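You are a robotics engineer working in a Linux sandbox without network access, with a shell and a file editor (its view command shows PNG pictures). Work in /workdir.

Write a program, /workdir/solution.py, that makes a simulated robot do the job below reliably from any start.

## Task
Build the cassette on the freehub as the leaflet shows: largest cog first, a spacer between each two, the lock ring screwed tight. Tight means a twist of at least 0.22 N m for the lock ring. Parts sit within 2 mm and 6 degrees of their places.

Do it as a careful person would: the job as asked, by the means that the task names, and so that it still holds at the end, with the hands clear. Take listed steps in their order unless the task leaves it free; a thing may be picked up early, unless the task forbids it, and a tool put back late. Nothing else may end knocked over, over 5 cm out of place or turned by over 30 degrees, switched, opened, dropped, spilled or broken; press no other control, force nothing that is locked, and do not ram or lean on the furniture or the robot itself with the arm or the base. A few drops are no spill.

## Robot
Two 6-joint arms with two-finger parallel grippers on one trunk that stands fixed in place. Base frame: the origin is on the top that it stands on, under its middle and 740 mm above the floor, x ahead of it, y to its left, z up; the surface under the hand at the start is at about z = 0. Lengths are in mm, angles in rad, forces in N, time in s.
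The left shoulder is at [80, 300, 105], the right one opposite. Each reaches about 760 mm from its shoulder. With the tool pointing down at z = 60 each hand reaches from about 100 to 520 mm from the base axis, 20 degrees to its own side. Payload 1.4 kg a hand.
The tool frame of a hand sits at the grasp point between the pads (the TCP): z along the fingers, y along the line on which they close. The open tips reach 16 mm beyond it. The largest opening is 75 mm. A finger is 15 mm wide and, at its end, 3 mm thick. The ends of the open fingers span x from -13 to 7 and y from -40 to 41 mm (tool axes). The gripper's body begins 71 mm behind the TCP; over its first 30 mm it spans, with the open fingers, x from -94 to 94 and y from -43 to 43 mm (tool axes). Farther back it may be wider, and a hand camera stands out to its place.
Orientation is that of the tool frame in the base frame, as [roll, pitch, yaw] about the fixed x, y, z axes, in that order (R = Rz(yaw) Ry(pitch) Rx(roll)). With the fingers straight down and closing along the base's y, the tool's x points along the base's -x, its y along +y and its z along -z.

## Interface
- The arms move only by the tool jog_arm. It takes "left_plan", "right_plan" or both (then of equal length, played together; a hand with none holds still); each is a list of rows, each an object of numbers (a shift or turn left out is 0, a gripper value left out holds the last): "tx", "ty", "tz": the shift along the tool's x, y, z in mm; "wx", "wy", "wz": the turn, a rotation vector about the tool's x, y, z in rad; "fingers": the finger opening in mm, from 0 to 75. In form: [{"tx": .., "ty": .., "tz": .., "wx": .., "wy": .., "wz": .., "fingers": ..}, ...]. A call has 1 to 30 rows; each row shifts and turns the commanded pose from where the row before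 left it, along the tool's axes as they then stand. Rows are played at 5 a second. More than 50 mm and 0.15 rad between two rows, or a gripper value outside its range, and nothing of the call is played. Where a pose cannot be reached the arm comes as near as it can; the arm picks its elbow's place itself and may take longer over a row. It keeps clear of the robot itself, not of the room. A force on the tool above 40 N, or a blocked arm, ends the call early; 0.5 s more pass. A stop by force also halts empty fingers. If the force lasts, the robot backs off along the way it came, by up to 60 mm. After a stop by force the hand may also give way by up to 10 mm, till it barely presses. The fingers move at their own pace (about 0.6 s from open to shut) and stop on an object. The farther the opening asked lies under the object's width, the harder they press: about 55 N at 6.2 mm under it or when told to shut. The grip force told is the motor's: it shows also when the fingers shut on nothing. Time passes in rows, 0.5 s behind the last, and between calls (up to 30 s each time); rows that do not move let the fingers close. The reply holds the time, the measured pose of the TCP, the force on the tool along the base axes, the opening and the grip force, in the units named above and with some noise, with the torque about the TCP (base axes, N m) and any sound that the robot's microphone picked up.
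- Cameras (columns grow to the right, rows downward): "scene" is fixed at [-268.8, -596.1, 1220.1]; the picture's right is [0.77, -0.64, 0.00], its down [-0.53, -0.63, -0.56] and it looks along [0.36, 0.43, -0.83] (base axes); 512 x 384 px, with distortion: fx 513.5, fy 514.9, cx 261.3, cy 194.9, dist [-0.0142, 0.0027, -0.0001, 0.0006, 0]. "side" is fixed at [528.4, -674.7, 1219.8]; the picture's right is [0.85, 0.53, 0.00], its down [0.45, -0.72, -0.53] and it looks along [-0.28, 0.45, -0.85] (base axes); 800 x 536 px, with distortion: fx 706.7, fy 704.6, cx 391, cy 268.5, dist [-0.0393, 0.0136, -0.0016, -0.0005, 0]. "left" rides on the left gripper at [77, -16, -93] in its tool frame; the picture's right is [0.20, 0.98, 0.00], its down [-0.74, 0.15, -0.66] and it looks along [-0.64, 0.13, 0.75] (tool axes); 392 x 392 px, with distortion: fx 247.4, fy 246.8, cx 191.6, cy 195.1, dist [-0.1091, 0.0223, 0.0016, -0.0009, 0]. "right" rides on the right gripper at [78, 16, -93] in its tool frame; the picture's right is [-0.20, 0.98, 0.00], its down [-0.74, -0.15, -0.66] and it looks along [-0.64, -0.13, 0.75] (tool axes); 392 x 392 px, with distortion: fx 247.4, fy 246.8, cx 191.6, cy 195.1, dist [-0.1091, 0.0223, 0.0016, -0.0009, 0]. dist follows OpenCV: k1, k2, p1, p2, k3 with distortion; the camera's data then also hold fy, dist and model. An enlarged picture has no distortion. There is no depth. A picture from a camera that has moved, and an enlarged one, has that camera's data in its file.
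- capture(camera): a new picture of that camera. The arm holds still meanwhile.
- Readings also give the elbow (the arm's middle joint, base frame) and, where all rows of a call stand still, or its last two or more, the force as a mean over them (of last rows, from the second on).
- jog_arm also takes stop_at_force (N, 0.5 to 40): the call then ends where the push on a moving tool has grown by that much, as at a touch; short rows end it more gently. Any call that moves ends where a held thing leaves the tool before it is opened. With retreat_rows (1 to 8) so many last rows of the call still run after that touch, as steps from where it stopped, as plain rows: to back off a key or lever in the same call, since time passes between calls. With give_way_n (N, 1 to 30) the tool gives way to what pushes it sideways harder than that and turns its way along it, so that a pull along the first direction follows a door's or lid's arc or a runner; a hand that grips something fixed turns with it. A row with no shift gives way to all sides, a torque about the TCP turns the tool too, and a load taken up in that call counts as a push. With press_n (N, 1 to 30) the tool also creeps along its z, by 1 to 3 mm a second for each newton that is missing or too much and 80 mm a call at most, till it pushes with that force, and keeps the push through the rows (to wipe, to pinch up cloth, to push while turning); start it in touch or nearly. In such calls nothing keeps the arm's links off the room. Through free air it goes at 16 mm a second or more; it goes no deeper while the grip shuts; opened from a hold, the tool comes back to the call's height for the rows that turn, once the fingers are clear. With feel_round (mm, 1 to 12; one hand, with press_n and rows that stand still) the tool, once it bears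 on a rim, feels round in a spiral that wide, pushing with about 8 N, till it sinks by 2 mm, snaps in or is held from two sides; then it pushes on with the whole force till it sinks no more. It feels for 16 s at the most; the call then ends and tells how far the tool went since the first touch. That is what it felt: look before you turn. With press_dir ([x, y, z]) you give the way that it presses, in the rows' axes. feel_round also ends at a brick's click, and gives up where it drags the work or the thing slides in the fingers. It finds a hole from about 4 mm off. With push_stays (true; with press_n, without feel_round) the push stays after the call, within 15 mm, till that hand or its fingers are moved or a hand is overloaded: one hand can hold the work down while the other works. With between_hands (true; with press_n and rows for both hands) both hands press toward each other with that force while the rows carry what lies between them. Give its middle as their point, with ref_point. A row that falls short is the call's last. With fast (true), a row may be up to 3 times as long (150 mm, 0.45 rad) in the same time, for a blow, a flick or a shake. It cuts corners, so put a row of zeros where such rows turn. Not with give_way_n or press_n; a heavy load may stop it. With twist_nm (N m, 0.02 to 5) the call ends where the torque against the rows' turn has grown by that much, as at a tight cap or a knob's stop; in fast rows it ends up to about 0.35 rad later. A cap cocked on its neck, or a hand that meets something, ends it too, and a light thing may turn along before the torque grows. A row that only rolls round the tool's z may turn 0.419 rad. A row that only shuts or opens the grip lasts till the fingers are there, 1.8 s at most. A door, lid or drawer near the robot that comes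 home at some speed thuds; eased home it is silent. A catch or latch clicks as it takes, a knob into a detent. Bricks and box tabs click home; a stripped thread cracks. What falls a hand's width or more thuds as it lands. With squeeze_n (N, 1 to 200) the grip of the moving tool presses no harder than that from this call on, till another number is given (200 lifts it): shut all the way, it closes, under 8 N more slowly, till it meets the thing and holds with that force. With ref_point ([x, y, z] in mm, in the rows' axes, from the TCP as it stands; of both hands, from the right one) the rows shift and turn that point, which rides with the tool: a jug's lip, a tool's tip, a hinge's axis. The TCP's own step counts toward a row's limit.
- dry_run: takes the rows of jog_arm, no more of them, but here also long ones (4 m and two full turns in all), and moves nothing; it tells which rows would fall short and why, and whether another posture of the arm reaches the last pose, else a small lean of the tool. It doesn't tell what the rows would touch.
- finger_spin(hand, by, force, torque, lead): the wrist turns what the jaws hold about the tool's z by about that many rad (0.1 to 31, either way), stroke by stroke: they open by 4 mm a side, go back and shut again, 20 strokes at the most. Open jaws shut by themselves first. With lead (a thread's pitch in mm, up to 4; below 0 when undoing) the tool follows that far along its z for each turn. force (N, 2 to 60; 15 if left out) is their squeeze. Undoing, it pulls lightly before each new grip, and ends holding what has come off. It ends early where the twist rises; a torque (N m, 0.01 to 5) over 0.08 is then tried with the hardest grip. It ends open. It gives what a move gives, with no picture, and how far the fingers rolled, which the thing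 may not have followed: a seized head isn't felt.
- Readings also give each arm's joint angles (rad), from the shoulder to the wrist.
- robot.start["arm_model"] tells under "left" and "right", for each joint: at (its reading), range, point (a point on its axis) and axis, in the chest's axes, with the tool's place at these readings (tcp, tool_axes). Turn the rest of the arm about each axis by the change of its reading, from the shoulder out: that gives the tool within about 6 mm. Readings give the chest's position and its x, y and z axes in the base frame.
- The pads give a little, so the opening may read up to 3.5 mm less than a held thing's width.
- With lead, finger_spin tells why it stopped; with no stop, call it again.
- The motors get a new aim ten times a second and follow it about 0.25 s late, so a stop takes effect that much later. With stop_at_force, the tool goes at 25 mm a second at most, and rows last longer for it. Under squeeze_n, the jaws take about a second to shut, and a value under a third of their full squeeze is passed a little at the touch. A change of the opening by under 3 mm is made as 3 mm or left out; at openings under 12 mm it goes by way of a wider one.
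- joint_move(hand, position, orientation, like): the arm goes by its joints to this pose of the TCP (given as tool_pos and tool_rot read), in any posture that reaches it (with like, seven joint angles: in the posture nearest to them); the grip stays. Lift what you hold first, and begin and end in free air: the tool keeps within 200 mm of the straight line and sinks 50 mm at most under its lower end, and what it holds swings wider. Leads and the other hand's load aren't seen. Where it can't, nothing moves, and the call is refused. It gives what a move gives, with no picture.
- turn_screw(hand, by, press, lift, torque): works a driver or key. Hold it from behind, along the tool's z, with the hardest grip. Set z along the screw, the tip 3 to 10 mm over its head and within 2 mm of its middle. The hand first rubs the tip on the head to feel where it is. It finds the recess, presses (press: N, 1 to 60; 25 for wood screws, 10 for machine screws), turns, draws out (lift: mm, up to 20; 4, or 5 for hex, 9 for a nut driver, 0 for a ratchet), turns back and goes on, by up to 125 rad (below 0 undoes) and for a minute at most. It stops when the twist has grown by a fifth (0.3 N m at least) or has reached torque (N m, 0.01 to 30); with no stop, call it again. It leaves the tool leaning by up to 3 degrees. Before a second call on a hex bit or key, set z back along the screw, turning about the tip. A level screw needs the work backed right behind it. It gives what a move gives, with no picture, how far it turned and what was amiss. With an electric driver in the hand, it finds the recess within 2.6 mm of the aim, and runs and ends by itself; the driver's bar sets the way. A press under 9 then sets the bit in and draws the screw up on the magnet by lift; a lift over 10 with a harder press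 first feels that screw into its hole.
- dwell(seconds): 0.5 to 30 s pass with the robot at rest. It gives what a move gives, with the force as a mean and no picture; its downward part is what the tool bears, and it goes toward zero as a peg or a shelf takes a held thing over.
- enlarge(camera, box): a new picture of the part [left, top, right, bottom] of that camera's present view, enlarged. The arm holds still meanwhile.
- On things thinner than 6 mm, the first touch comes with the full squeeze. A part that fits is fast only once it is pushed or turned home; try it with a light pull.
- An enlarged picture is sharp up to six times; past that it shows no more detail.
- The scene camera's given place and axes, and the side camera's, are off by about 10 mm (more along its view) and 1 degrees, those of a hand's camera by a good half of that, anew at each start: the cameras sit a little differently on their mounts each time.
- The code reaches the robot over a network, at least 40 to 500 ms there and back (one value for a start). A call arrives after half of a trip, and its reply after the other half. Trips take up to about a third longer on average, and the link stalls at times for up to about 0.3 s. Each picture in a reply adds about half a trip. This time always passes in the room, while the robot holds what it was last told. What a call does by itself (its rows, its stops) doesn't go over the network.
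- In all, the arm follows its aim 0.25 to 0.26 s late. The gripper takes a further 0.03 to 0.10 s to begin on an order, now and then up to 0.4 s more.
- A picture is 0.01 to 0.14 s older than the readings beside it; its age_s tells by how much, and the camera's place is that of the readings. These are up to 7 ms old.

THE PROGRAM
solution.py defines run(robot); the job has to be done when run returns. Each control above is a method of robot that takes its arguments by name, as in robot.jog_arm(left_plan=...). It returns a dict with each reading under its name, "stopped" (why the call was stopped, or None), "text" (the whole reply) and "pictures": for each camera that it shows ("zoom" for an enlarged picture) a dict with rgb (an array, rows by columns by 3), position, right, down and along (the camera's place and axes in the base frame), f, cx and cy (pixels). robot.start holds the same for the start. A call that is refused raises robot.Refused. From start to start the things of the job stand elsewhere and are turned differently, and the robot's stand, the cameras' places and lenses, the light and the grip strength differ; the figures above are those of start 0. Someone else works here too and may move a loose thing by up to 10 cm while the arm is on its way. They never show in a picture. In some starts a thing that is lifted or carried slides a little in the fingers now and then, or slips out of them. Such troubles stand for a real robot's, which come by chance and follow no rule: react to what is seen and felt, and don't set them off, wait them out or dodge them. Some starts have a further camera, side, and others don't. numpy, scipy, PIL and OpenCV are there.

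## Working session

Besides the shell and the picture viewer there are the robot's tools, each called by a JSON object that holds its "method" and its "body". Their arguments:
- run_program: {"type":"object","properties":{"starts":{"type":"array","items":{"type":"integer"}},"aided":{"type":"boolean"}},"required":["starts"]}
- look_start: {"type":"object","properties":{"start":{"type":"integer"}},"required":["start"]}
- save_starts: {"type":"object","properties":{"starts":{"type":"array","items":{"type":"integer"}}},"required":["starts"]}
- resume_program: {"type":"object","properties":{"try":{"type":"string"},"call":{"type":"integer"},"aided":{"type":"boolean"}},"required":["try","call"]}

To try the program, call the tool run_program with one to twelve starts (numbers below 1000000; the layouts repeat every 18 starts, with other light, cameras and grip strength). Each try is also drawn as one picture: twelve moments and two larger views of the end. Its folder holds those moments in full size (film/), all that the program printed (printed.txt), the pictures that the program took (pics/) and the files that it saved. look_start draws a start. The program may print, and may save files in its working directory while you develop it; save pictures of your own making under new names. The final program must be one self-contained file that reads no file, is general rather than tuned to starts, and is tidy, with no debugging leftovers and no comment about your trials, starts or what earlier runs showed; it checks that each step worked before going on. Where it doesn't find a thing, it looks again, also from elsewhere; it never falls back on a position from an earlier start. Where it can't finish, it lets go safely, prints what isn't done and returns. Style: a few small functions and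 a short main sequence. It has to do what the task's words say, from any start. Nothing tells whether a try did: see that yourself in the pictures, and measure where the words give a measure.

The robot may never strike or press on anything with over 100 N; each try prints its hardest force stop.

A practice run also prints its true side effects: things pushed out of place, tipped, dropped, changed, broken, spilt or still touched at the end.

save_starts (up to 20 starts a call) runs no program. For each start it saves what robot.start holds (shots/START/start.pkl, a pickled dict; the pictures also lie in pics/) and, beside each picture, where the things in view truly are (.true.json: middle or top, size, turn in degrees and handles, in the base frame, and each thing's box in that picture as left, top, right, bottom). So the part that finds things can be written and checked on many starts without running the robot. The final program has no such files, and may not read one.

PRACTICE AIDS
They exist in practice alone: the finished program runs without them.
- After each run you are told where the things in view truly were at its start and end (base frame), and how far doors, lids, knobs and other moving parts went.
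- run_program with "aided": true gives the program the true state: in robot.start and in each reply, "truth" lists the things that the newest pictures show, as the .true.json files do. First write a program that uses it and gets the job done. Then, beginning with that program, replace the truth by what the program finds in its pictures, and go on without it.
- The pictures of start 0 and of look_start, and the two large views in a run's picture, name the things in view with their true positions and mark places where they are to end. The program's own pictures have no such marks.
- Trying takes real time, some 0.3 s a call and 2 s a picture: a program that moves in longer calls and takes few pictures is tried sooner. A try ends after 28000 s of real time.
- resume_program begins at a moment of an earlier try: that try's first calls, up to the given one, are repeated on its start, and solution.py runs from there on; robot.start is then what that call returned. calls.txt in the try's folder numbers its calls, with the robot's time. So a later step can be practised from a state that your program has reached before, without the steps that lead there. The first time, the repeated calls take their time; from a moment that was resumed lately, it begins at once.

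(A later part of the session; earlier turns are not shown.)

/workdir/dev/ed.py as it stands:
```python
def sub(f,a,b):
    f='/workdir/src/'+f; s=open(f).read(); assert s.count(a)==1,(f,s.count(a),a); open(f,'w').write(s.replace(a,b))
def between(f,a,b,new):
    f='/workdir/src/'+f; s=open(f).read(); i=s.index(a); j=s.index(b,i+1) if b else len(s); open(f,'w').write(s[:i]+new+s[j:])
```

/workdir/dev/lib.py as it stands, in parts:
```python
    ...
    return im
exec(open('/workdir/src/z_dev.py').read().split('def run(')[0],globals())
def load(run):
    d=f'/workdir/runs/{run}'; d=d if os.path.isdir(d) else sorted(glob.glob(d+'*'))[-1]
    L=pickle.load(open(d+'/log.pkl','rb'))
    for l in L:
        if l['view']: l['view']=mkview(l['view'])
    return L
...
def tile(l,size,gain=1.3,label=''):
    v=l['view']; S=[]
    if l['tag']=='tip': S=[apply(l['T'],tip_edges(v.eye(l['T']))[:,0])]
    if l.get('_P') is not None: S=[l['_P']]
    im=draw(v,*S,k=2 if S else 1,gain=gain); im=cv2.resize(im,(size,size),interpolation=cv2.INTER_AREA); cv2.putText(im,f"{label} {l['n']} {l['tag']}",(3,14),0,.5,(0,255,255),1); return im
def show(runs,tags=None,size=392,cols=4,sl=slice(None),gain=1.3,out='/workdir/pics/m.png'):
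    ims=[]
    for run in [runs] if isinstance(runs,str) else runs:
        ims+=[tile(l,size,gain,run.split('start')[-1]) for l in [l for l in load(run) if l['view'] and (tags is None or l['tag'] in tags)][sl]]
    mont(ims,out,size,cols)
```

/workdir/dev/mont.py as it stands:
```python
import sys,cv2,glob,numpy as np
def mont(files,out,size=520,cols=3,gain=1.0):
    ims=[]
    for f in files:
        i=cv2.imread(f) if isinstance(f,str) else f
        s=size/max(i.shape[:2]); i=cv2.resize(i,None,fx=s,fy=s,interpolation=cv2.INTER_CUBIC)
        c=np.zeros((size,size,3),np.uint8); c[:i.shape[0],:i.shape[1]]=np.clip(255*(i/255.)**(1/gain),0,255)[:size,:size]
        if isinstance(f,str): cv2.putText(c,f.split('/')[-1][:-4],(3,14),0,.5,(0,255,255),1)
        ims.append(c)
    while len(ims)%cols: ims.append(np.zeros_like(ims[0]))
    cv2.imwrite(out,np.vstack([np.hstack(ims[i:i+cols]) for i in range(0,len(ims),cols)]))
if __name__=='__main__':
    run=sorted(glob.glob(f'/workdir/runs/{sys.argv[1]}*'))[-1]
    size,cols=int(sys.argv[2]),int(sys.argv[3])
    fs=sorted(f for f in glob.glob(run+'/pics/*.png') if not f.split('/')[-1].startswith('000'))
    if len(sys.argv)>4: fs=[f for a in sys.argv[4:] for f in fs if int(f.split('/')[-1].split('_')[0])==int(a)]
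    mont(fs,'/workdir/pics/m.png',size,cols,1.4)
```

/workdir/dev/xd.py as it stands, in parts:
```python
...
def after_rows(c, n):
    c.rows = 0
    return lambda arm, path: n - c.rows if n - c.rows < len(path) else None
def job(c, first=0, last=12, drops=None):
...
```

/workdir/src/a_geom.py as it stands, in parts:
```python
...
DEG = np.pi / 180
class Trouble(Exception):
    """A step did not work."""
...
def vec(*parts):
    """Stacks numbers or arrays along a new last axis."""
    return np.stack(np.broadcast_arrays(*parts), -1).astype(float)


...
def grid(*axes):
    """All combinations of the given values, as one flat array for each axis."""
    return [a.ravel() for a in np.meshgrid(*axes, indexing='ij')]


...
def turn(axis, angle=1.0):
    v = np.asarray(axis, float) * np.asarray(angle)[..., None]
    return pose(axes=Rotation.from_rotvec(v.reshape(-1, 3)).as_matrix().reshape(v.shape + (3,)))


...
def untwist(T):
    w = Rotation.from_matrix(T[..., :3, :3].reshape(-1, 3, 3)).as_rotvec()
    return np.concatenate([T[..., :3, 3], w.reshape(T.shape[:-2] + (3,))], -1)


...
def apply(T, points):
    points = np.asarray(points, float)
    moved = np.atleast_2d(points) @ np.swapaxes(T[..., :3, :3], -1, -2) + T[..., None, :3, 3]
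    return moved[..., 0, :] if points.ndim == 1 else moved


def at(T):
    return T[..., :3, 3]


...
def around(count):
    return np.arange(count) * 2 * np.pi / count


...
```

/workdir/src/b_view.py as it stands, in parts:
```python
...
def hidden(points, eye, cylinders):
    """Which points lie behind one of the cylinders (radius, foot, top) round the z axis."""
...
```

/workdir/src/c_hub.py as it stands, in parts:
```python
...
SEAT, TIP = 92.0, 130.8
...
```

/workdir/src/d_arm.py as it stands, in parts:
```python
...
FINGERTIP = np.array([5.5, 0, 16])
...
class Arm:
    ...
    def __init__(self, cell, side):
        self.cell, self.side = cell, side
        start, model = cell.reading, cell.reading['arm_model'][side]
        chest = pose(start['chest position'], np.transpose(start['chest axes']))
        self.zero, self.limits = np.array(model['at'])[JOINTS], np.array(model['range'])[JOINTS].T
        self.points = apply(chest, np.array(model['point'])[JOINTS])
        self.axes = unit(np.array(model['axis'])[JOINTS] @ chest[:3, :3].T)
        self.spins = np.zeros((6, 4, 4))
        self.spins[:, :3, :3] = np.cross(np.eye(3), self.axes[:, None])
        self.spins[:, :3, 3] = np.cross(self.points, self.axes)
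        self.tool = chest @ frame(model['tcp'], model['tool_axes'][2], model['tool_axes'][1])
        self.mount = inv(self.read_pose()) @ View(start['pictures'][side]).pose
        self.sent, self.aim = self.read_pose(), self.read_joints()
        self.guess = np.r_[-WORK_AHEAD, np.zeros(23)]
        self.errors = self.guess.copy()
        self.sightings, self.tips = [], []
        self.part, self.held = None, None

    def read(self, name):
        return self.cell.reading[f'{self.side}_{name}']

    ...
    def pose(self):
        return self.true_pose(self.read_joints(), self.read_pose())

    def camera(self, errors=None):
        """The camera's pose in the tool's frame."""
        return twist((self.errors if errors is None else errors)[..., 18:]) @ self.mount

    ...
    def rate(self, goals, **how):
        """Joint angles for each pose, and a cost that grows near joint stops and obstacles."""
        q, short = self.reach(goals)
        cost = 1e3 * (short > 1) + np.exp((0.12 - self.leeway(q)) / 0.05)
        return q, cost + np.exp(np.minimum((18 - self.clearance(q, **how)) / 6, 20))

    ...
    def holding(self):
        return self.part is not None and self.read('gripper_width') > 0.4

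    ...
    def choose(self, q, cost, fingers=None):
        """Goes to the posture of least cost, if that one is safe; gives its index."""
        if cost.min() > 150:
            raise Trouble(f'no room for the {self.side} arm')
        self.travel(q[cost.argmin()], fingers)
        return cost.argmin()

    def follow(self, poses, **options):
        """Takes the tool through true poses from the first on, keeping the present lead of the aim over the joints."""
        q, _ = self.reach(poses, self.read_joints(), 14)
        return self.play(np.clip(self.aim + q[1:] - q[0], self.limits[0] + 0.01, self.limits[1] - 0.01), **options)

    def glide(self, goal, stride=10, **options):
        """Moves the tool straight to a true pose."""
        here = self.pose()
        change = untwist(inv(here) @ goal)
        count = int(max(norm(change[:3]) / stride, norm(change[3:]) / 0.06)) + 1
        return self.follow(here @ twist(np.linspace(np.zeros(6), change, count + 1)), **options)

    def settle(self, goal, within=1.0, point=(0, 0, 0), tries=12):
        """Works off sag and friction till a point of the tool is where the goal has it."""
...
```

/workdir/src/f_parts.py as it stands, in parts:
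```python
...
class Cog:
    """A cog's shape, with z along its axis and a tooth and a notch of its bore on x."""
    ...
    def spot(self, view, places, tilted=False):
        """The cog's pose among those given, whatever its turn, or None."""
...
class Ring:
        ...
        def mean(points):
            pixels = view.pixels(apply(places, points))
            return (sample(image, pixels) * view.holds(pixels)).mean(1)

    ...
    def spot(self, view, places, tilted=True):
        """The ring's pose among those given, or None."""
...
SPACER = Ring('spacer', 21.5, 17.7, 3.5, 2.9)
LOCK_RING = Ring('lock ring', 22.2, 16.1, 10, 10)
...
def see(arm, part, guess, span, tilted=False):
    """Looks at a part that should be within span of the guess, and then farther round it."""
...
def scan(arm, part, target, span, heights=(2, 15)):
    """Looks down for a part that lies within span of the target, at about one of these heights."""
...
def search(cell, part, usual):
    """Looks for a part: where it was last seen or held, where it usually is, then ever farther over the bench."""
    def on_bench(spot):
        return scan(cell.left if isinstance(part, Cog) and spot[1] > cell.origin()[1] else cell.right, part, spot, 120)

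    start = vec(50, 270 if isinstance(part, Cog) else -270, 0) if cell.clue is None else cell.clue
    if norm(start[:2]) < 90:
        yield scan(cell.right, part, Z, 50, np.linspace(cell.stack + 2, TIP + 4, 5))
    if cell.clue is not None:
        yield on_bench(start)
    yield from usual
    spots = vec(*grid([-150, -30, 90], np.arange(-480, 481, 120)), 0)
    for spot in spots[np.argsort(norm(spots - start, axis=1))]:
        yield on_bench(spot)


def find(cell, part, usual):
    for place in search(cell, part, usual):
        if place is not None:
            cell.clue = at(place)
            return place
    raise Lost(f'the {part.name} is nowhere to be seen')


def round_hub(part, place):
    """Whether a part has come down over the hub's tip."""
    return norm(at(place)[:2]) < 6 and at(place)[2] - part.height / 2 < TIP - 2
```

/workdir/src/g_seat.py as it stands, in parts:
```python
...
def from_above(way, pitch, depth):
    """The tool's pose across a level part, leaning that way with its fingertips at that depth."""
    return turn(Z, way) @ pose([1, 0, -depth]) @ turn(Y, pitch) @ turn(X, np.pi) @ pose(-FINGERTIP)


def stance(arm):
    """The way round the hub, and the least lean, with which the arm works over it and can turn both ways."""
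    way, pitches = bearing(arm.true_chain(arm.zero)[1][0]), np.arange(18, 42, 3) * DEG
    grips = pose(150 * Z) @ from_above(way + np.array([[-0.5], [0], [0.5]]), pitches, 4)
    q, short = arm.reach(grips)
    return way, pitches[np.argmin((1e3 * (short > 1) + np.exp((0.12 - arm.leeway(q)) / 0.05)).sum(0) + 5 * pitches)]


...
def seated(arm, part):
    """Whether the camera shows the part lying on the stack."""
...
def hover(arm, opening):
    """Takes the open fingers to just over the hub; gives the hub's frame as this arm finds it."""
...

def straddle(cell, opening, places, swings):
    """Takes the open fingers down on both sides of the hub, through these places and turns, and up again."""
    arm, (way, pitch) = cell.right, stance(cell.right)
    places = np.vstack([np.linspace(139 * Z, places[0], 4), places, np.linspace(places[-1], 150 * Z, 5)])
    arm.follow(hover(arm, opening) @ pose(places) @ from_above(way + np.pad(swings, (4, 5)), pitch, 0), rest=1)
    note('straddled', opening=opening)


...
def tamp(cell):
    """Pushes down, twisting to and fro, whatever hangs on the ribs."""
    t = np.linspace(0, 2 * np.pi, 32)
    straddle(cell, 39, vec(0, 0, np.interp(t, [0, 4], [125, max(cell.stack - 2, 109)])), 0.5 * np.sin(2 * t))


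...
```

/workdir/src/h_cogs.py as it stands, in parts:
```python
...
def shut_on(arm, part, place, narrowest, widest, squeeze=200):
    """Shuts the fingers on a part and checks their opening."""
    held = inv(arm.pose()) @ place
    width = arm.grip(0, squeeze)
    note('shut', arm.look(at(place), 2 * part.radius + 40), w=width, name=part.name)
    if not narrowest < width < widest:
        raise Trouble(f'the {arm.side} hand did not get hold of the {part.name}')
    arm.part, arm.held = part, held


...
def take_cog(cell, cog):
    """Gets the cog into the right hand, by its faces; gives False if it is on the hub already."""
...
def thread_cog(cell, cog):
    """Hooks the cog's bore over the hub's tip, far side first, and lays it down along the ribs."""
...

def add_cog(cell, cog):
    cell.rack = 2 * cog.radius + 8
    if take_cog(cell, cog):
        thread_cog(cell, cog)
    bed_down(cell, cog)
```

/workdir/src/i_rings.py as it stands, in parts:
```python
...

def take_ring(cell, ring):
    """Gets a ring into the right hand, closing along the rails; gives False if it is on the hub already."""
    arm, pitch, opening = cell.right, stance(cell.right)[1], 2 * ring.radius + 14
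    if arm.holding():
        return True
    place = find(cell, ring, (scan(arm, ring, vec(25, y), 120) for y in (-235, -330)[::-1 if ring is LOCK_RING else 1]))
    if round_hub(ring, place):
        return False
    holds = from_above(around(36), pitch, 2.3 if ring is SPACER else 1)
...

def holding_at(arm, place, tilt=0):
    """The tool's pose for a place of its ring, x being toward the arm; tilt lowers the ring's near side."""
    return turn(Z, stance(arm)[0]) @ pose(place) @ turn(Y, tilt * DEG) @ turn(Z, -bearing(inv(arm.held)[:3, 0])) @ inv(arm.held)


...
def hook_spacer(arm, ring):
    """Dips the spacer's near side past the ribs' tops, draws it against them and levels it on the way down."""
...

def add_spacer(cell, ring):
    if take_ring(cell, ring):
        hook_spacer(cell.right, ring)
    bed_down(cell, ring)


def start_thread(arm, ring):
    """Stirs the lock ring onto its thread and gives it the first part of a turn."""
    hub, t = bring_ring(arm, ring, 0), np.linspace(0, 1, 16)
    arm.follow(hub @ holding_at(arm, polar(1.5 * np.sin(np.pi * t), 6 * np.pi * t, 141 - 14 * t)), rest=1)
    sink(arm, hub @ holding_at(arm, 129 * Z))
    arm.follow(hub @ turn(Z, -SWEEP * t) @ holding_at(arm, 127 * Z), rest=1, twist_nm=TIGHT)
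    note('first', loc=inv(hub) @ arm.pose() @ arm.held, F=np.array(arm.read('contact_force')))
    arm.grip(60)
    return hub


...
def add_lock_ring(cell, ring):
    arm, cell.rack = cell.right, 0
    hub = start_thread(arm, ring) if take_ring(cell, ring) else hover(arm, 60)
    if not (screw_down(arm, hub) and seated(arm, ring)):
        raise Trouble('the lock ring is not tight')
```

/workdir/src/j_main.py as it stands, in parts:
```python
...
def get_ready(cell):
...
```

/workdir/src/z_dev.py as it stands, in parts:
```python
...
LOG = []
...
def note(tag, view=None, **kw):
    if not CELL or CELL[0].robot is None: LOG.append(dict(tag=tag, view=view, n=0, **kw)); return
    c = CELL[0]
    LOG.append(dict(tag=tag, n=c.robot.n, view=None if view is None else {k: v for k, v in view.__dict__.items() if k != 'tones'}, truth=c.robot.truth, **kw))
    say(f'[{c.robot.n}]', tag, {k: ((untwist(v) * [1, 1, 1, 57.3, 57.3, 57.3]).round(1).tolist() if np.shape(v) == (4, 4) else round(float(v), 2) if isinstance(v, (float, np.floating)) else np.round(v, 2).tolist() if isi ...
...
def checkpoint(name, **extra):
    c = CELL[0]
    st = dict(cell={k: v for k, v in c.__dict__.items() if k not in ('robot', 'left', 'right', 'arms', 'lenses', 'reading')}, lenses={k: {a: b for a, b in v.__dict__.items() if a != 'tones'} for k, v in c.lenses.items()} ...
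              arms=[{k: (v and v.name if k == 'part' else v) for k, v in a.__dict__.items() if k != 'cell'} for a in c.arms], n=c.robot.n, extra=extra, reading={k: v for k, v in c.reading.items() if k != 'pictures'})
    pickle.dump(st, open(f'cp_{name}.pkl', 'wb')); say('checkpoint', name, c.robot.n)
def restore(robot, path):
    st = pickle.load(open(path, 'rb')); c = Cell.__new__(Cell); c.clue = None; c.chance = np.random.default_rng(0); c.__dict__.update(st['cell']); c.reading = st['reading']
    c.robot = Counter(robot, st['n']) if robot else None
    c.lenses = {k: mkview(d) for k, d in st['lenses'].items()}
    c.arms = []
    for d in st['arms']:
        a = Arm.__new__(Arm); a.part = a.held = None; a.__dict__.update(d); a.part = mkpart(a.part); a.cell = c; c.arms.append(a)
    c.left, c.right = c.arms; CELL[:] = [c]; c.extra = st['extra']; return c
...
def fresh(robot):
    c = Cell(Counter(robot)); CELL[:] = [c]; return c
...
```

View /workdir/pics/m.png

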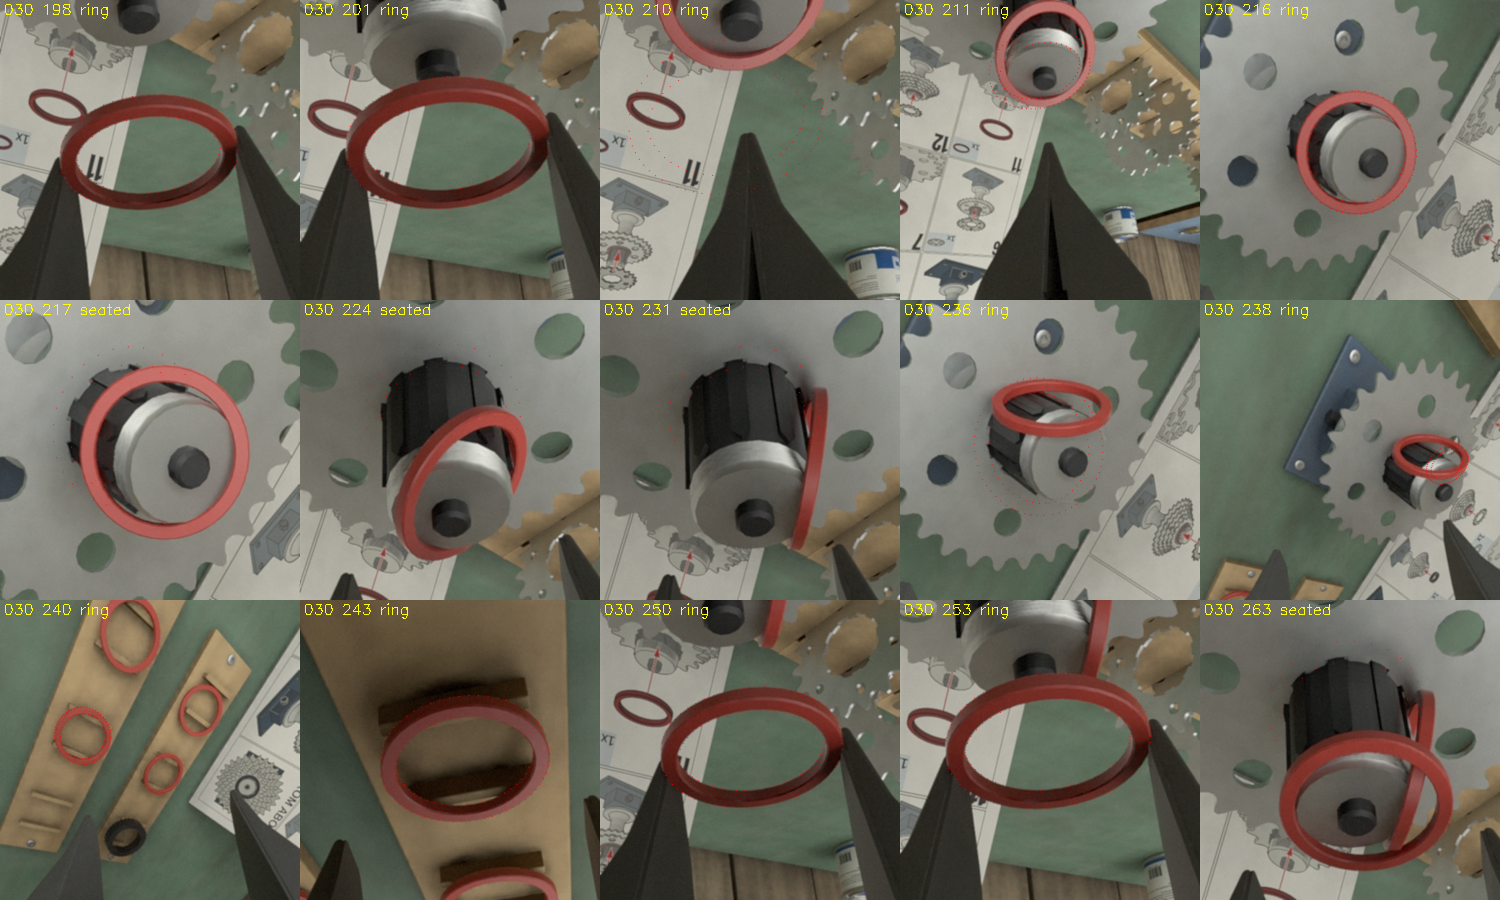

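```bash
cd /workdir; cut -c1-150 runs/030*/dev.txt | sed -n 70,84p;  python3 -c "
import sys; sys.path.insert(0,'dev')
exec(open('dev/lib.py').read())
show('030',tags=['ring'],size=300,cols=5,sl=slice(15,20))
"
```

```text
[290] ring {'T': [18.6, 40.7, 92.2, 0.6, -0.1, -0.1], 'score': 1.0, 'share': 0.93}
[290] choice {'way': 250, 'pitch': 18.0, 'cost': 0.21}
[293] ring {'T': [22.5, 57.0, 88.7, -15.9, -0.1, -0.3], 'score': 0.49, 'share': 0.31}
[294] ring {'T': [22.5, 57.2, 85.6, -8.3, -0.5, 0.0], 'score': 0.43, 'share': 0.41}
[294] trouble {'why': 'the right camera does not see the spacer'}
[299] ring {'T': [18.5, 41.1, 92.0, 0.8, -0.1, -0.0], 'score': 1.0, 'share': 0.96}
[299] choice {'way': 250, 'pitch': 18.0, 'cost': 0.21}
[303] ring {'T': [15.7, 32.9, 99.6, -2.6, 1.5, 0.0], 'score': -0.23, 'share': 0.46}
[304] ring {'T': [14.5, 49.3, 93.4, -12.8, -6.8, -0.7], 'score': 0.28, 'share': 0.28}
[304] trouble {'why': 'the right camera does not see the spacer'}
[310] ring {'T': [18.6, 40.8, 92.1, 0.6, -0.1, -0.0], 'score': 1.0, 'share': 0.93}
[310] choice {'way': 250, 'pitch': 18.0, 'cost': 0.21}
[314] ring {'T': [11.4, 47.7, 93.4, -15.9, -11.0, -0.5], 'score': -0.17, 'share': 0.27}
[315] ring {'T': [15.6, 33.7, 100.1, -2.4, 1.5, 0.2], 'score': -0.06, 'share': 0.44}
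[315] trouble {'why': 'the right camera does not see the spacer'}
```

View /workdir/pics/m.png

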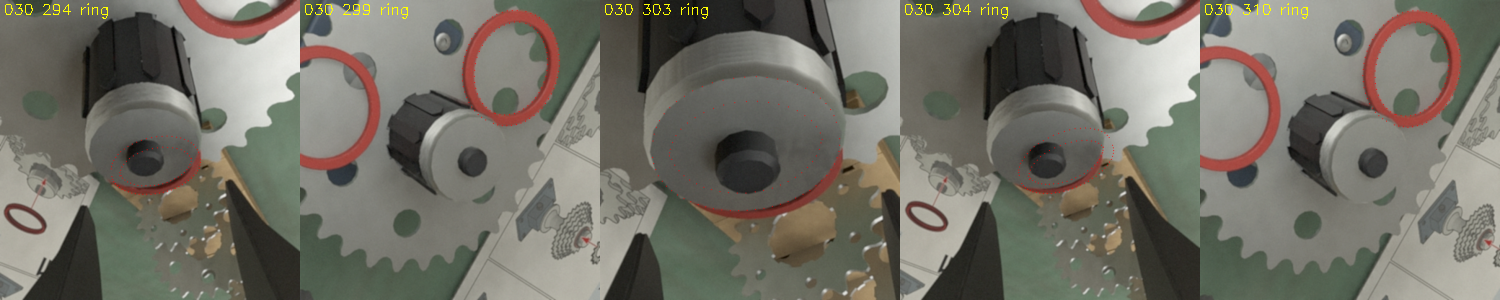

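```bash
cd /workdir; python3 - <<'E'
exec(open('dev/ed.py').read())
sub('d_arm.py',"self.part, self.held = None, None","self.part, self.held, self.width = None, None, 0")
sub('d_arm.py',"return self.part is not None and self.read('gripper_width') > 0.4","return self.part is not None and self.read('gripper_width') > max(0.4, self.width / 2 - 1)")
sub('h_cogs.py',"    arm.part, arm.held = part, held\n","    arm.part, arm.held, arm.width = part, held, width\n")
sub('z_dev.py',"a.part = a.held = None;","a.part = a.held = None; a.width = 0;")
sub('f_parts.py','''np.linspace(cell.stack + 2, TIP + 4, 5))
''','''np.linspace(cell.stack + 2, TIP + 4, 5))
        yield pose(cell.stack * Z) if seated(cell.right, part) else None
''')
between('g_seat.py','def straddle',None,'''def tamp(arm):
    """Pushes down a cog that hangs on the ribs, with a finger on each side of the hub and twisting to and fro."""
    (way, pitch), t = stance(arm), np.linspace(0, 2 * np.pi, 32)
    heights = np.r_[139, 134, 130, np.interp(t, [0, 4], [125, max(arm.cell.stack - 2, 109)]), 130, 140, 150]
    arm.follow(hover(arm, 39) @ pose(vec(0, 0, heights)) @ from_above(way + np.pad(0.5 * np.sin(2 * t), 3), pitch, 0), rest=1)
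    note('tamped')


''')
between('h_cogs.py','def add_cog',None,'''def add_cog(cell, cog):
    cell.rack = 2 * cog.radius + 8
    if take_cog(cell, cog):
        thread_cog(cell, cog)
    if not seated(cell.right, cog):
        tamp(cell.right)
        if not seated(cell.right, cog):
            raise Trouble(f'the {cog.name} does not sit on the stack')


''')
between('i_rings.py','def take_ring','def holding_at','''def ring_hold(arm, ring, place, opening):
    """Goes to over a ring, turned so that the fingers clear its rails and the hub; gives the tool's pose on it."""
    ways, (x, y, z) = around(36), at(place)
    holds = from_above(ways, stance(arm)[1], 2.3 if ring is SPACER else 1)
    grips, above = place @ holds, pose(30 * Z) @ place @ holds
    q, cost = arm.rate(above, opening=opening, skip=6)
    cost += arm.rate(grips, opening=opening, skip=6)[1] + 100 * np.cos(ways) ** 2 * (8 < z < 30 and y < -150)
    fingers = apply(grips, FINGERTIP + np.outer([1, -1], Y) * opening / 2)
    cost += np.exp((30 - norm(fingers[..., :2], axis=2).min(1)) / 5) + abs(grips[:, 2, 1])
    cost += [8 * hidden(apply(place, ring.balls), eye, [(15, 0, TIP)]).mean() for eye in at(above @ arm.camera())]
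    note('choice', way=10 * int(cost.argmin()), pitch=stance(arm)[1] / DEG, cost=cost.min())
    return holds[arm.choose(q, cost + arm.cell.chance.uniform(0, 0.3, 36), opening)]


def take_ring(arm, ring):
    """Gets a ring into the hand; gives False if it is in place on the hub already."""
    if arm.holding():
        return True
    rails = (scan(arm, ring, vec(25, y), 120) for y in (-235, -330)[::-1 if ring is LOCK_RING else 1])
    place, opening = find(arm.cell, ring, rails), 2 * ring.radius + 14
    if round_hub(ring, place) and (ring is LOCK_RING or seated(arm, ring)):
        return False
    hold, lift = ring_hold(arm, ring, place, opening), 1.0 if place[2, 2] < np.cos(7 * DEG) else 0.0
    for _ in range(4):
        arm.settle(pose(22 * Z) @ place @ hold, 2.5)
        place = see(arm, ring, place, 10)
        grip = pose(lift * Z) @ place @ hold
        arm.settle(pose(8 * Z) @ grip, 1.5, FINGERTIP)
        arm.settle(grip, 1, FINGERTIP, 8)
        note('down', lift=lift, off=apply(arm.pose(), FINGERTIP) - apply(grip, FINGERTIP))
        try:
            shut_on(arm, ring, place, 2 * ring.radius - 4.5, 2 * ring.radius + 0.3)
        except Trouble:
            lift += 1.5 if arm.read('gripper_width') > 2 * ring.radius else -2
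            arm.grip(opening)
        else:
            return arm.glide(pose(40 * Z) @ arm.pose())
    raise Trouble(f'the {ring.name} does not stay in the fingers')


''')
between('i_rings.py','def add_spacer','def start_thread','''def add_spacer(cell, ring):
    if take_ring(cell.right, ring):
        hook_spacer(cell.right, ring)
        if not seated(cell.right, ring):
            raise Trouble('the spacer does not sit on the stack')


''')
sub('i_rings.py','if take_ring(cell, ring) else','if take_ring(arm, ring) else')
E
cat dev/xd.py > dev/xe.py; cat >> dev/xe.py <<'E'
def experiment(robot):
    c=fresh(robot); get_ready(c); checkpoint('ready')
    rng=np.random.default_rng(int(abs(c.left.errors).sum()*1e4)%100000)
    job(c,0,12,lambda i,part: after_rows(c,int(rng.integers(1,100 if isinstance(part,Cog) else 45))))
E
dev/mk.sh xe; cat > dev/s7.py <<'E'
import sys,glob,re
for d in sorted(glob.glob(f'/workdir/runs/{sys.argv[1]}*')):
    print(d.split('/')[-1]); part=None; out=[]
    for l in open(d+'/dev.txt'):
        l=l.rstrip()
        if l.startswith('PART'): out.append('  '+l[5:]+':')
        elif l.startswith('DROP'): out[-1]+=' DROP '+re.sub(r'\s+',' ',l.split(' ',2)[2].replace('cog ','').replace('ring ','')).replace("'",'').replace(', glide, follow]',']').replace(', travel]',']')
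        elif 'trouble' in l and 'purpose' not in l and out: out[-1]+=' |'+l.split(']')[0][1:]+' '+l.split("'why': ")[1][5:55]
        elif l.startswith('checkpoint p'): out[-1]+=' OK@'+l.split()[-1]
        elif 'Lost' in l and 'raise' not in l: out.append(l[-80:])
        elif 'STOP' in l and 'force' in l: out[-1]+=' FORCE'
    print('\n'.join(o[:600] for o in out))
E
```

```text
(no output)
```

{"method": "run_program", "body": {"starts": [0,14,3], "aided": true}}

```text
start 0: the program ran to its end; ended at 1067 s after 507 calls; force stops 0; side effects: none; picture: runs/031_start0/film.png
truly, at the start (base frame, mm): twenty-eight tooth cog middle [290.0, 241.0, 64.0], turned 90.0 degrees; cog spacer middle [226.0, -251.0, 17.0], turned -93.0 degrees; twenty-four tooth cog middle [290.0, 143.0, 57.0], turned 90.0 degrees; cog spacer middle [214.0, -327.0, 17.0], turned -90.0 degrees; twenty-one tooth cog middle [290.0, 343.0, 50.0], turned 90.0 degrees; cog spacer middle [220.0, -400.0, 17.0], turned -90.0 degrees; eighteen tooth cog middle [289.0, 95.0, 44.0], turned 0.0 degrees; cog spacer middle [308.0, -262.0, 14.0], turned -87.0 degrees; sixteen tooth cog middle [289.0, 195.0, 40.0], turned 0.0 degrees; cog spacer middle [309.0, -338.0, 14.0], turned -90.0 degrees; fourteen tooth cog middle [288.0, 295.0, 36.0], turned 0.0 degrees; lock ring middle [310.0, -400.0, 20.0], turned -90.0 degrees; leaflet middle [508.0, -45.0, 133.0], turned -92.0 degrees; small enamel tin middle [580.0, 530.0, 36.0], turned -110.0 degrees; enamel mug middle [580.0, -630.0, 40.0], turned -76.0 degrees
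truly, at the end (base frame, mm): twenty-eight tooth cog middle [239.0, -51.0, 93.0], turned -170.0 degrees; cog spacer middle [240.0, -50.0, 96.0], turned -137.0 degrees; twenty-four tooth cog middle [240.0, -50.0, 99.0], turned -172.0 degrees; cog spacer middle [240.0, -50.0, 101.0], turned 47.0 degrees; twenty-one tooth cog middle [240.0, -51.0, 104.0], turned -169.0 degrees; cog spacer middle [220.0, -400.0, 17.0], turned -90.0 degrees; eighteen tooth cog middle [240.0, -50.0, 110.0], turned 72.0 degrees; cog spacer middle [240.0, -50.0, 107.0], turned -118.0 degrees; sixteen tooth cog middle [289.0, 195.0, 40.0], turned 0.0 degrees; cog spacer middle [370.0, -209.0, 2.0], turned -18.0 degrees; fourteen tooth cog middle [288.0, 295.0, 36.0], turned 0.0 degrees; lock ring middle [310.0, -400.0, 20.0], turned -90.0 degrees; leaflet middle [508.0, -45.0, 133.0], turned -92.0 degrees; small enamel tin middle [580.0, 530.0, 36.0], turned -110.0 degrees
dropped on purpose; trying again
dropped on purpose; trying again
dropped on purpose; trying again
dropped on purpose; trying again
dropped on purpose; trying again
dropped on purpose; trying again
no room for the right arm; trying again
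no room for the right arm; trying again
no room for the right arm; trying again
no room for the right arm; trying again
no room for the right arm; trying again
no room for the right arm; trying again
no room for the right arm; trying again
no room for the right arm; trying again
no room for the right arm; trying again
FAILED Lost('it went wrong too many times')

start 14: the program ran to its end; ended at 378 s after 184 calls; force stops 0; side effects: cs hub is still touched; picture: runs/031_start14/film.png
truly, at the start (base frame, mm): twenty-eight tooth cog middle [340.0, 443.0, 65.0], turned 90.0 degrees; cog spacer middle [270.0, -50.0, 17.0], turned -90.0 degrees; twenty-four tooth cog middle [340.0, 343.0, 57.0], turned 90.0 degrees; cog spacer middle [269.0, -136.0, 14.0], turned -82.0 degrees; twenty-one tooth cog middle [340.0, 543.0, 50.0], turned 90.0 degrees; cog spacer middle [270.0, -200.0, 17.0], turned -90.0 degrees; eighteen tooth cog middle [339.0, 295.0, 44.0], turned 0.0 degrees; cog spacer middle [360.0, -50.0, 17.0], turned -90.0 degrees; sixteen tooth cog middle [339.0, 395.0, 40.0], turned 0.0 degrees; cog spacer middle [360.0, -125.0, 17.0], turned -90.0 degrees; fourteen tooth cog middle [338.0, 495.0, 36.0], turned 0.0 degrees; lock ring middle [360.0, -200.0, 20.0], turned -90.0 degrees; enamel mug middle [630.0, -430.0, 40.0], turned -76.0 degrees; leaflet middle [552.0, 28.0, 133.0], turned -90.0 degrees
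truly, at the end (base frame, mm): twenty-eight tooth cog middle [289.0, 150.0, 93.0], turned -170.0 degrees; cog spacer middle [270.0, -50.0, 17.0], turned -90.0 degrees; twenty-four tooth cog middle [340.0, 343.0, 57.0], turned 90.0 degrees; cog spacer middle [269.0, -136.0, 14.0], turned -82.0 degrees; twenty-one tooth cog middle [340.0, 543.0, 50.0], turned 90.0 degrees; cog spacer middle [270.0, -200.0, 17.0], turned -90.0 degrees; eighteen tooth cog middle [339.0, 295.0, 44.0], turned 0.0 degrees; cog spacer middle [290.0, 151.0, 119.0], turned -119.0 degrees; sixteen tooth cog middle [339.0, 395.0, 40.0], turned 0.0 degrees; cog spacer middle [360.0, -125.0, 17.0], turned -90.0 degrees; fourteen tooth cog middle [338.0, 495.0, 36.0], turned 0.0 degrees; lock ring middle [360.0, -200.0, 20.0], turned -90.0 degrees; leaflet middle [552.0, 28.0, 133.0], turned -90.0 degrees
dropped on purpose; trying again
the right arm did not get there; trying again
the right arm did not get there; trying again
the right arm did not get there; trying again
the right arm did not get there; trying again
the right arm did not get there; trying again
the right arm did not get there; trying again
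the right arm did not get there; trying again
the right arm did not get there; trying again
the right arm did not get there; trying again
FAILED Lost('it went wrong too many times')

start 3: the program ran to its end; ended at 1549 s after 710 calls; force stops 0; side effects: none; picture: runs/031_start3/film.png
truly, at the start (base frame, mm): twenty-eight tooth cog middle [340.0, 393.0, 65.0], turned 90.0 degrees; cog spacer middle [276.0, -102.0, 17.0], turned -90.0 degrees; twenty-four tooth cog middle [340.0, 293.0, 57.0], turned 90.0 degrees; cog spacer middle [274.0, -184.0, 14.0], turned -90.0 degrees; twenty-one tooth cog middle [340.0, 493.0, 50.0], turned 90.0 degrees; cog spacer middle [270.0, -250.0, 17.0], turned -90.0 degrees; eighteen tooth cog middle [339.0, 245.0, 44.0], turned 0.0 degrees; cog spacer middle [360.0, -100.0, 17.0], turned -90.0 degrees; sixteen tooth cog middle [339.0, 345.0, 40.0], turned 0.0 degrees; cog spacer middle [363.0, -164.0, 14.0], turned -89.0 degrees; fourteen tooth cog middle [338.0, 445.0, 36.0], turned 0.0 degrees; lock ring middle [360.0, -250.0, 20.0], turned -90.0 degrees; leaflet middle [559.0, 82.0, 133.0], turned -74.0 degrees; enamel mug middle [630.0, -480.0, 40.0], turned -76.0 degrees
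truly, at the end (base frame, mm): twenty-eight tooth cog middle [290.0, 100.0, 93.0], turned -10.0 degrees; cog spacer middle [290.0, 100.0, 107.0], turned -139.0 degrees; twenty-four tooth cog middle [289.0, 99.0, 99.0], turned -170.0 degrees; cog spacer middle [290.0, 100.0, 112.0], turned -13.0 degrees; twenty-one tooth cog middle [290.0, 99.0, 104.0], turned -170.0 degrees; cog spacer middle [290.0, 100.0, 101.0], turned -119.0 degrees; eighteen tooth cog middle [289.0, 100.0, 110.0], turned -171.0 degrees; cog spacer middle [427.0, 105.0, 2.0], turned -36.0 degrees; sixteen tooth cog middle [290.0, 103.0, 126.0], turned -169.0 degrees; cog spacer middle [290.0, 100.0, 96.0], turned 54.0 degrees; fourteen tooth cog middle [338.0, 445.0, 36.0], turned 0.0 degrees; lock ring middle [360.0, -250.0, 20.0], turned -90.0 degrees; enamel mug middle [630.0, -480.0, 40.0], turned -76.0 degrees
dropped on purpose; trying again
dropped on purpose; trying again
dropped on purpose; trying again
dropped on purpose; trying again
dropped on purpose; trying again
dropped on purpose; trying again
the right camera does not see the spacer; trying again
dropped on purpose; trying again
the left camera does not see the 16T cog; trying again
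the left camera does not see the 16T cog; trying again
FAILED Lost('the 16T cog is nowhere to be seen')
```

```bash
cd /workdir
python3 dev/s7.py 031
```

```text
031_start0
  0 28T cog: OK@106
  1 spacer: DROP right [ 0. 2. 138.] tilt 11 [add_spacer, hook_spacer] OK@135
  2 24T cog: DROP left [ 49. 194. 61.] tilt 87 [take_cog, take_standing] OK@189
  3 spacer: DROP right [ 2. 2. 116.] tilt 11 [hook_spacer, sink] OK@231
  4 21T cog: OK@280
  5 spacer: DROP right [ -0. 2. 118.] tilt 11 [add_spacer, hook_spacer] OK@329
  6 18T cog: DROP right [-46. 33. 216.] tilt 43 [persist, add_cog, thread_cog] OK@411
  7 spacer: DROP right [ 112. -164. 207.] tilt 28 [add_spacer, hook_spacer, bring_ring] |467 oom for the right arm'} |472 oom for the right arm'} |477 oom for the right arm'} |482 oom for the right arm'} |487 oom for the right arm'} |492 oom for the right arm'} |497 oom for the right arm'} |502 oom for the right arm'} |507 oom for the right arm'}
<run_path>.Lost: it went wrong too many times
031_start14
  0 28T cog: OK@115
  1 spacer: DROP right [ 1. 4. 129.] tilt 11 [add_spacer, hook_spacer] |152 right arm did not get there'} |156 right arm did not get there'} |160 right arm did not get there'} |164 right arm did not get there'} |168 right arm did not get there'} |172 right arm did not get there'} |176 right arm did not get there'} |180 right arm did not get there'} |184 right arm did not get there'}
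<run_path>.Lost: it went wrong too many times
031_start3
  0 28T cog: DROP left [-56. -79. 216.] tilt 59 [hand_over, show_cog, choose] OK@136
  1 spacer: DROP right [ 66. -197. 21.] tilt 2 [add_spacer, take_ring] OK@187
  2 24T cog: OK@242
  3 spacer: DROP right [ 30. -0. 168.] tilt 10 [add_spacer, hook_spacer, bring_ring] OK@296
  4 21T cog: OK@348
  5 spacer: DROP right [ 17. -116. 134.] tilt 9 [add_spacer, hook_spacer, bring_ring] OK@401
  6 18T cog: DROP right [ 0. 4. 141.] tilt 12 [thread_cog, settle] OK@468
  7 spacer: DROP right [ 43. -200. 125.] tilt 4 [add_spacer, hook_spacer, bring_ring] |518 right camera does not see the spacer'} OK@546
  8 16T cog: DROP right [ -1. -2. 152.] tilt 11 [thread_cog, settle] |592 left camera does not see the 16T cog'} |605 left camera does not see the 16T cog'}
<run_path>.Lost: the 16T cog is nowhere to be seen
```

```bash
cd /workdir; awk '/PART 8/{f=1} f' runs/031_start3/dev.txt | cut -c1-130 | head -40; awk '/PART 7/{f=1} f' runs/031_start0/dev.txt | cut -c1-130 | sed -n 7,14p; python3 -c "
import sys; sys.path.insert(0,'dev')
exec(open('dev/lib.py').read())
L=[l for l in load('031_start3') if l['view'] and l['n']>580][:10]
mont([tile(l,300) for l in L],'/workdir/pics/m.png',300,5)
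"
```

```text
PART 8 16T cog
[549] cog {'teeth': 16, 'T': [49.3, 243.1, 43.0, 70.8, 68.1, -67.2], 'share': 0.74}
[550] cog {'teeth': 16, 'T': [49.3, 243.3, 42.9, 70.8, 68.0, -67.3], 'share': 0.77}
[550] choice {'cost': 0.05}
[556] shut {'w': 1.1, 'name': '16T cog'}
[561] cog {'teeth': 16, 'T': [-83.9, -98.7, 203.6, 122.7, -59.4, -71.2], 'share': 0.77}
[561] choice {'cost': 0.01}
[567] shut {'w': 1.2, 'name': '16T cog'}
[572] tip {'T': [1.7, 0.1, 69.2, 0.0, 0.0, -0.0], 'share': 0.66}
[574] cog {'teeth': 16, 'T': [-0.8, -13.2, 169.4, -3.4, -16.5, -168.3], 'share': 0.68}
DROP 16T cog right [ -1.  -2. 152.] tilt 11 ['thread_cog', 'settle', 'glide', 'follow']
[578] trouble {'why': 'dropped on purpose'}
[584] cog {'teeth': 16, 'T': [48.4, 4.7, 115.5, -15.7, 14.1, -153.3], 'share': 0.19}
[585] tip {'T': [-0.3, 0.4, 69.4, 0.0, -0.0, 0.0], 'share': 0.5}
[585] seated {'name': '16T cog', 'dz': 0.01, 'share': 0.09}
[588] cog {'teeth': 16, 'T': [120.9, 111.0, 16.2, -22.6, -2.1, -104.5], 'share': 0.33}
[590] cog {'teeth': 16, 'T': [47.4, 345.5, 34.6, 90.3, 21.1, -15.8], 'share': 0.36}
[591] cog {'teeth': 16, 'T': [48.5, 348.8, 33.8, 60.0, 87.6, -83.1], 'share': 0.19}
[592] cog {'teeth': 16, 'T': [48.4, 347.7, 34.3, 81.7, 53.6, -50.7], 'share': 0.26}
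[592] trouble {'why': 'the left camera does not see the 16T cog'}
[597] cog {'teeth': 16, 'T': [48.0, 7.8, 115.6, -4.0, 19.4, -83.1], 'share': 0.18}
[598] tip {'T': [-0.5, 0.6, 69.5, 0.0, -0.0, 0.0], 'share': 0.5}
[598] seated {'name': '16T cog', 'dz': -0.65, 'share': 0.09}
[601] cog {'teeth': 16, 'T': [108.7, 95.3, 14.4, -4.9, 10.4, -27.9], 'share': 0.26}
[603] cog {'teeth': 16, 'T': [47.5, 345.3, 34.9, 90.6, 20.4, -15.8], 'share': 0.34}
[604] cog {'teeth': 16, 'T': [49.1, 345.5, 35.5, 72.1, 69.2, -65.2], 'share': 0.18}
[605] cog {'teeth': 16, 'T': [48.3, 347.8, 34.4, 81.6, 53.6, -50.9], 'share': 0.25}
[605] trouble {'why': 'the left camera does not see the 16T cog'}
[610] cog {'teeth': 16, 'T': [48.7, 4.6, 115.4, 12.1, 8.7, 47.3], 'share': 0.16}
[611] tip {'T': [-0.8, 0.6, 70.0, 0.0, -0.0, 0.0], 'share': 0.49}
[611] seated {'name': '16T cog', 'dz': 0.38, 'share': 0.1}
[614] cog {'teeth': 16, 'T': [120.3, 110.8, 16.8, -21.9, -0.6, -102.6], 'share': 0.35}
[616] cog {'teeth': 16, 'T': [47.5, 345.3, 34.9, 44.9, -103.0, 100.2], 'share': 0.33}
[619] cog {'teeth': 16, 'T': [81.7, 123.4, 38.4, 89.4, -0.4, -2.5], 'share': 0.21}
[622] cog {'teeth': 16, 'T': [49.9, 343.6, 39.7, 72.6, 65.9, -64.6], 'share': 0.32}
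[624] cog {'teeth': 16, 'T': [54.8, 116.7, 41.5, 86.9, 17.5, -18.2], 'share': 0.15}
[627] cog {'teeth': 16, 'T': [55.3, 237.5, 42.4, -0.8, 127.4, -124.8], 'share': 0.18}
[630] cog {'teeth': 16, 'T': [50.6, 346.3, 38.4, 81.4, -41.0, 42.3], 'share': 0.33}
[632] cog {'teeth': 16, 'T': [62.1, -56.2, 1.9, 1.5, 23.1, 121.2], 'share': 0.31}
[634] cog {'teeth': 16, 'T': [139.6, 5.3, 3.2, 15.2, 5.3, 83.5], 'share': 0.28}
[430] ring {'T': [63.4, -295.6, 13.2, 0.7, -10.3, 0.3], 'score': 0.97, 'share': 0.97}
[437] down {'lift': 2.5, 'off': [-0.09, -0.26, -1.32]}
[439] shut {'w': 46.6, 'name': 'spacer'}
[442] ring {'T': [63.2, -295.3, 13.1, 0.6, -10.3, 0.1], 'score': 0.97, 'share': 0.97}
[446] down {'lift': 4.0, 'off': [-0.21, -0.03, -0.62]}
[448] shut {'w': 46.2, 'name': 'spacer'}
[452] ring {'T': [63.4, -295.1, 13.1, 0.7, -10.2, 0.1], 'score': 0.97, 'share': 0.96}
[455] down {'lift': 5.5, 'off': [0.88, -0.24, -0.66]}
```

View /workdir/pics/m.png

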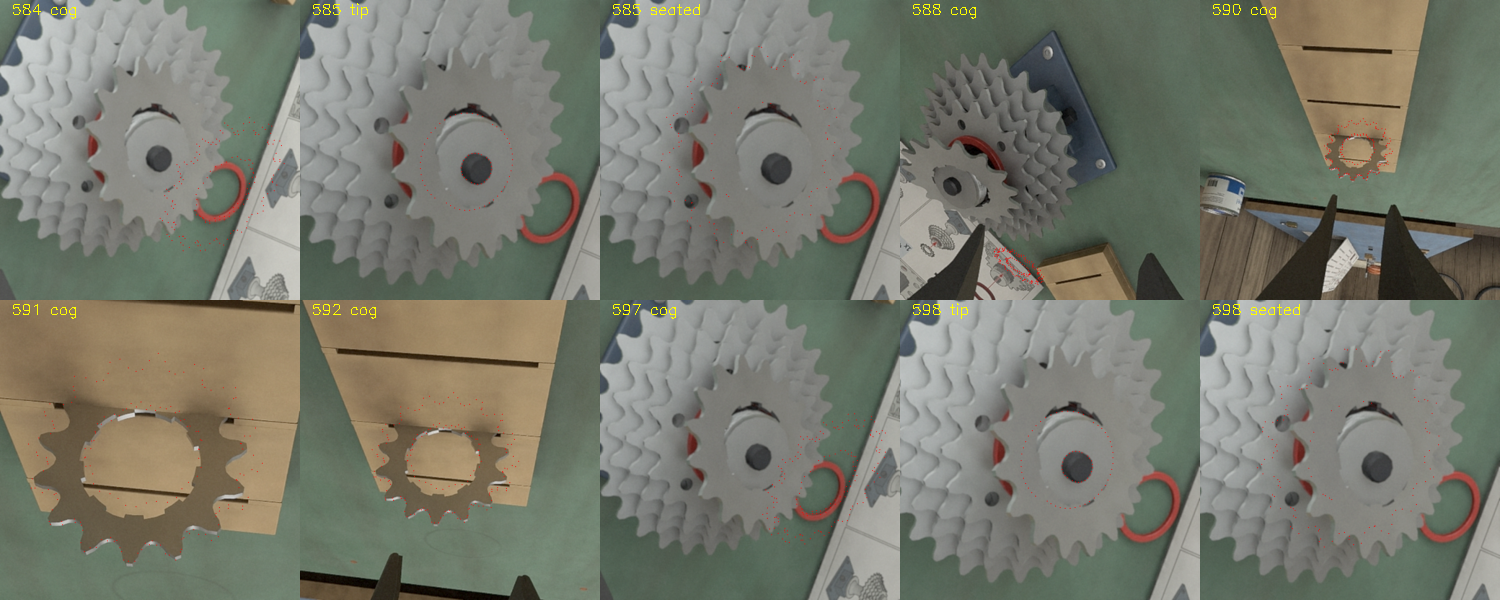

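```bash
cd /workdir; cat > dev/t30.py <<'E'
exec(open('/workdir/dev/lib.py').read())
import time
L=load('031_start3'); ims=[]
for l in [l for l in L if l['tag'] in('cog',) and l['n'] in (584,597,610)]:
    v=l['view']; cog=Cog(16)
    t=np.arange(-.45,.46,.15); s=np.arange(-9,10,3)
    places=(pose(vec(*grid(s,s,np.arange(118,135,3))))[:,None]@turn(vec(*grid(t,t),0))).reshape(-1,4,4)
    t0=time.time(); r=cog.spot(v,places,True); e=LOG[-1]; print(untwist(e['T'])*[1,1,1,57,57,57],e['share'],time.time()-t0)
    ims.append(tile(e,400))
L=load('031_start0')
ims+=[tile(l,400) for l in L if l['tag'] in ('shut',) and 425<l['n']<460][:3]
print([(l['n'],l.get('w'),l.get('way'),l.get('lift')) for l in L if 411<l['n']<462 and l['tag'] in('shut','choice','down')])
mont(ims,'/workdir/pics/m.png',400,3)
E
python3 dev/t30.py
```

```text
[  -0.73    2.91  127.19  -11.93  -35.52 -161.9 ] 0.5780821917808219 1.9247875213623047
[ -0.84   3.1  127.07 -22.64  13.01  35.06] 0.5819672131147541 1.8937437534332275
[  -1.1     3.07  127.59  -12.04  -35.44 -161.88] 0.589041095890411 1.9058880805969238
[(414, None, 90, None), (425, None, None, 1.0), (427, 46.9, None, None), (437, None, None, 2.5), (439, 46.6, None, None), (446, None, None, 4.0), (448, 46.2, None, None), (455, None, None, 5.5), (457, 41.8, None, None)]
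```

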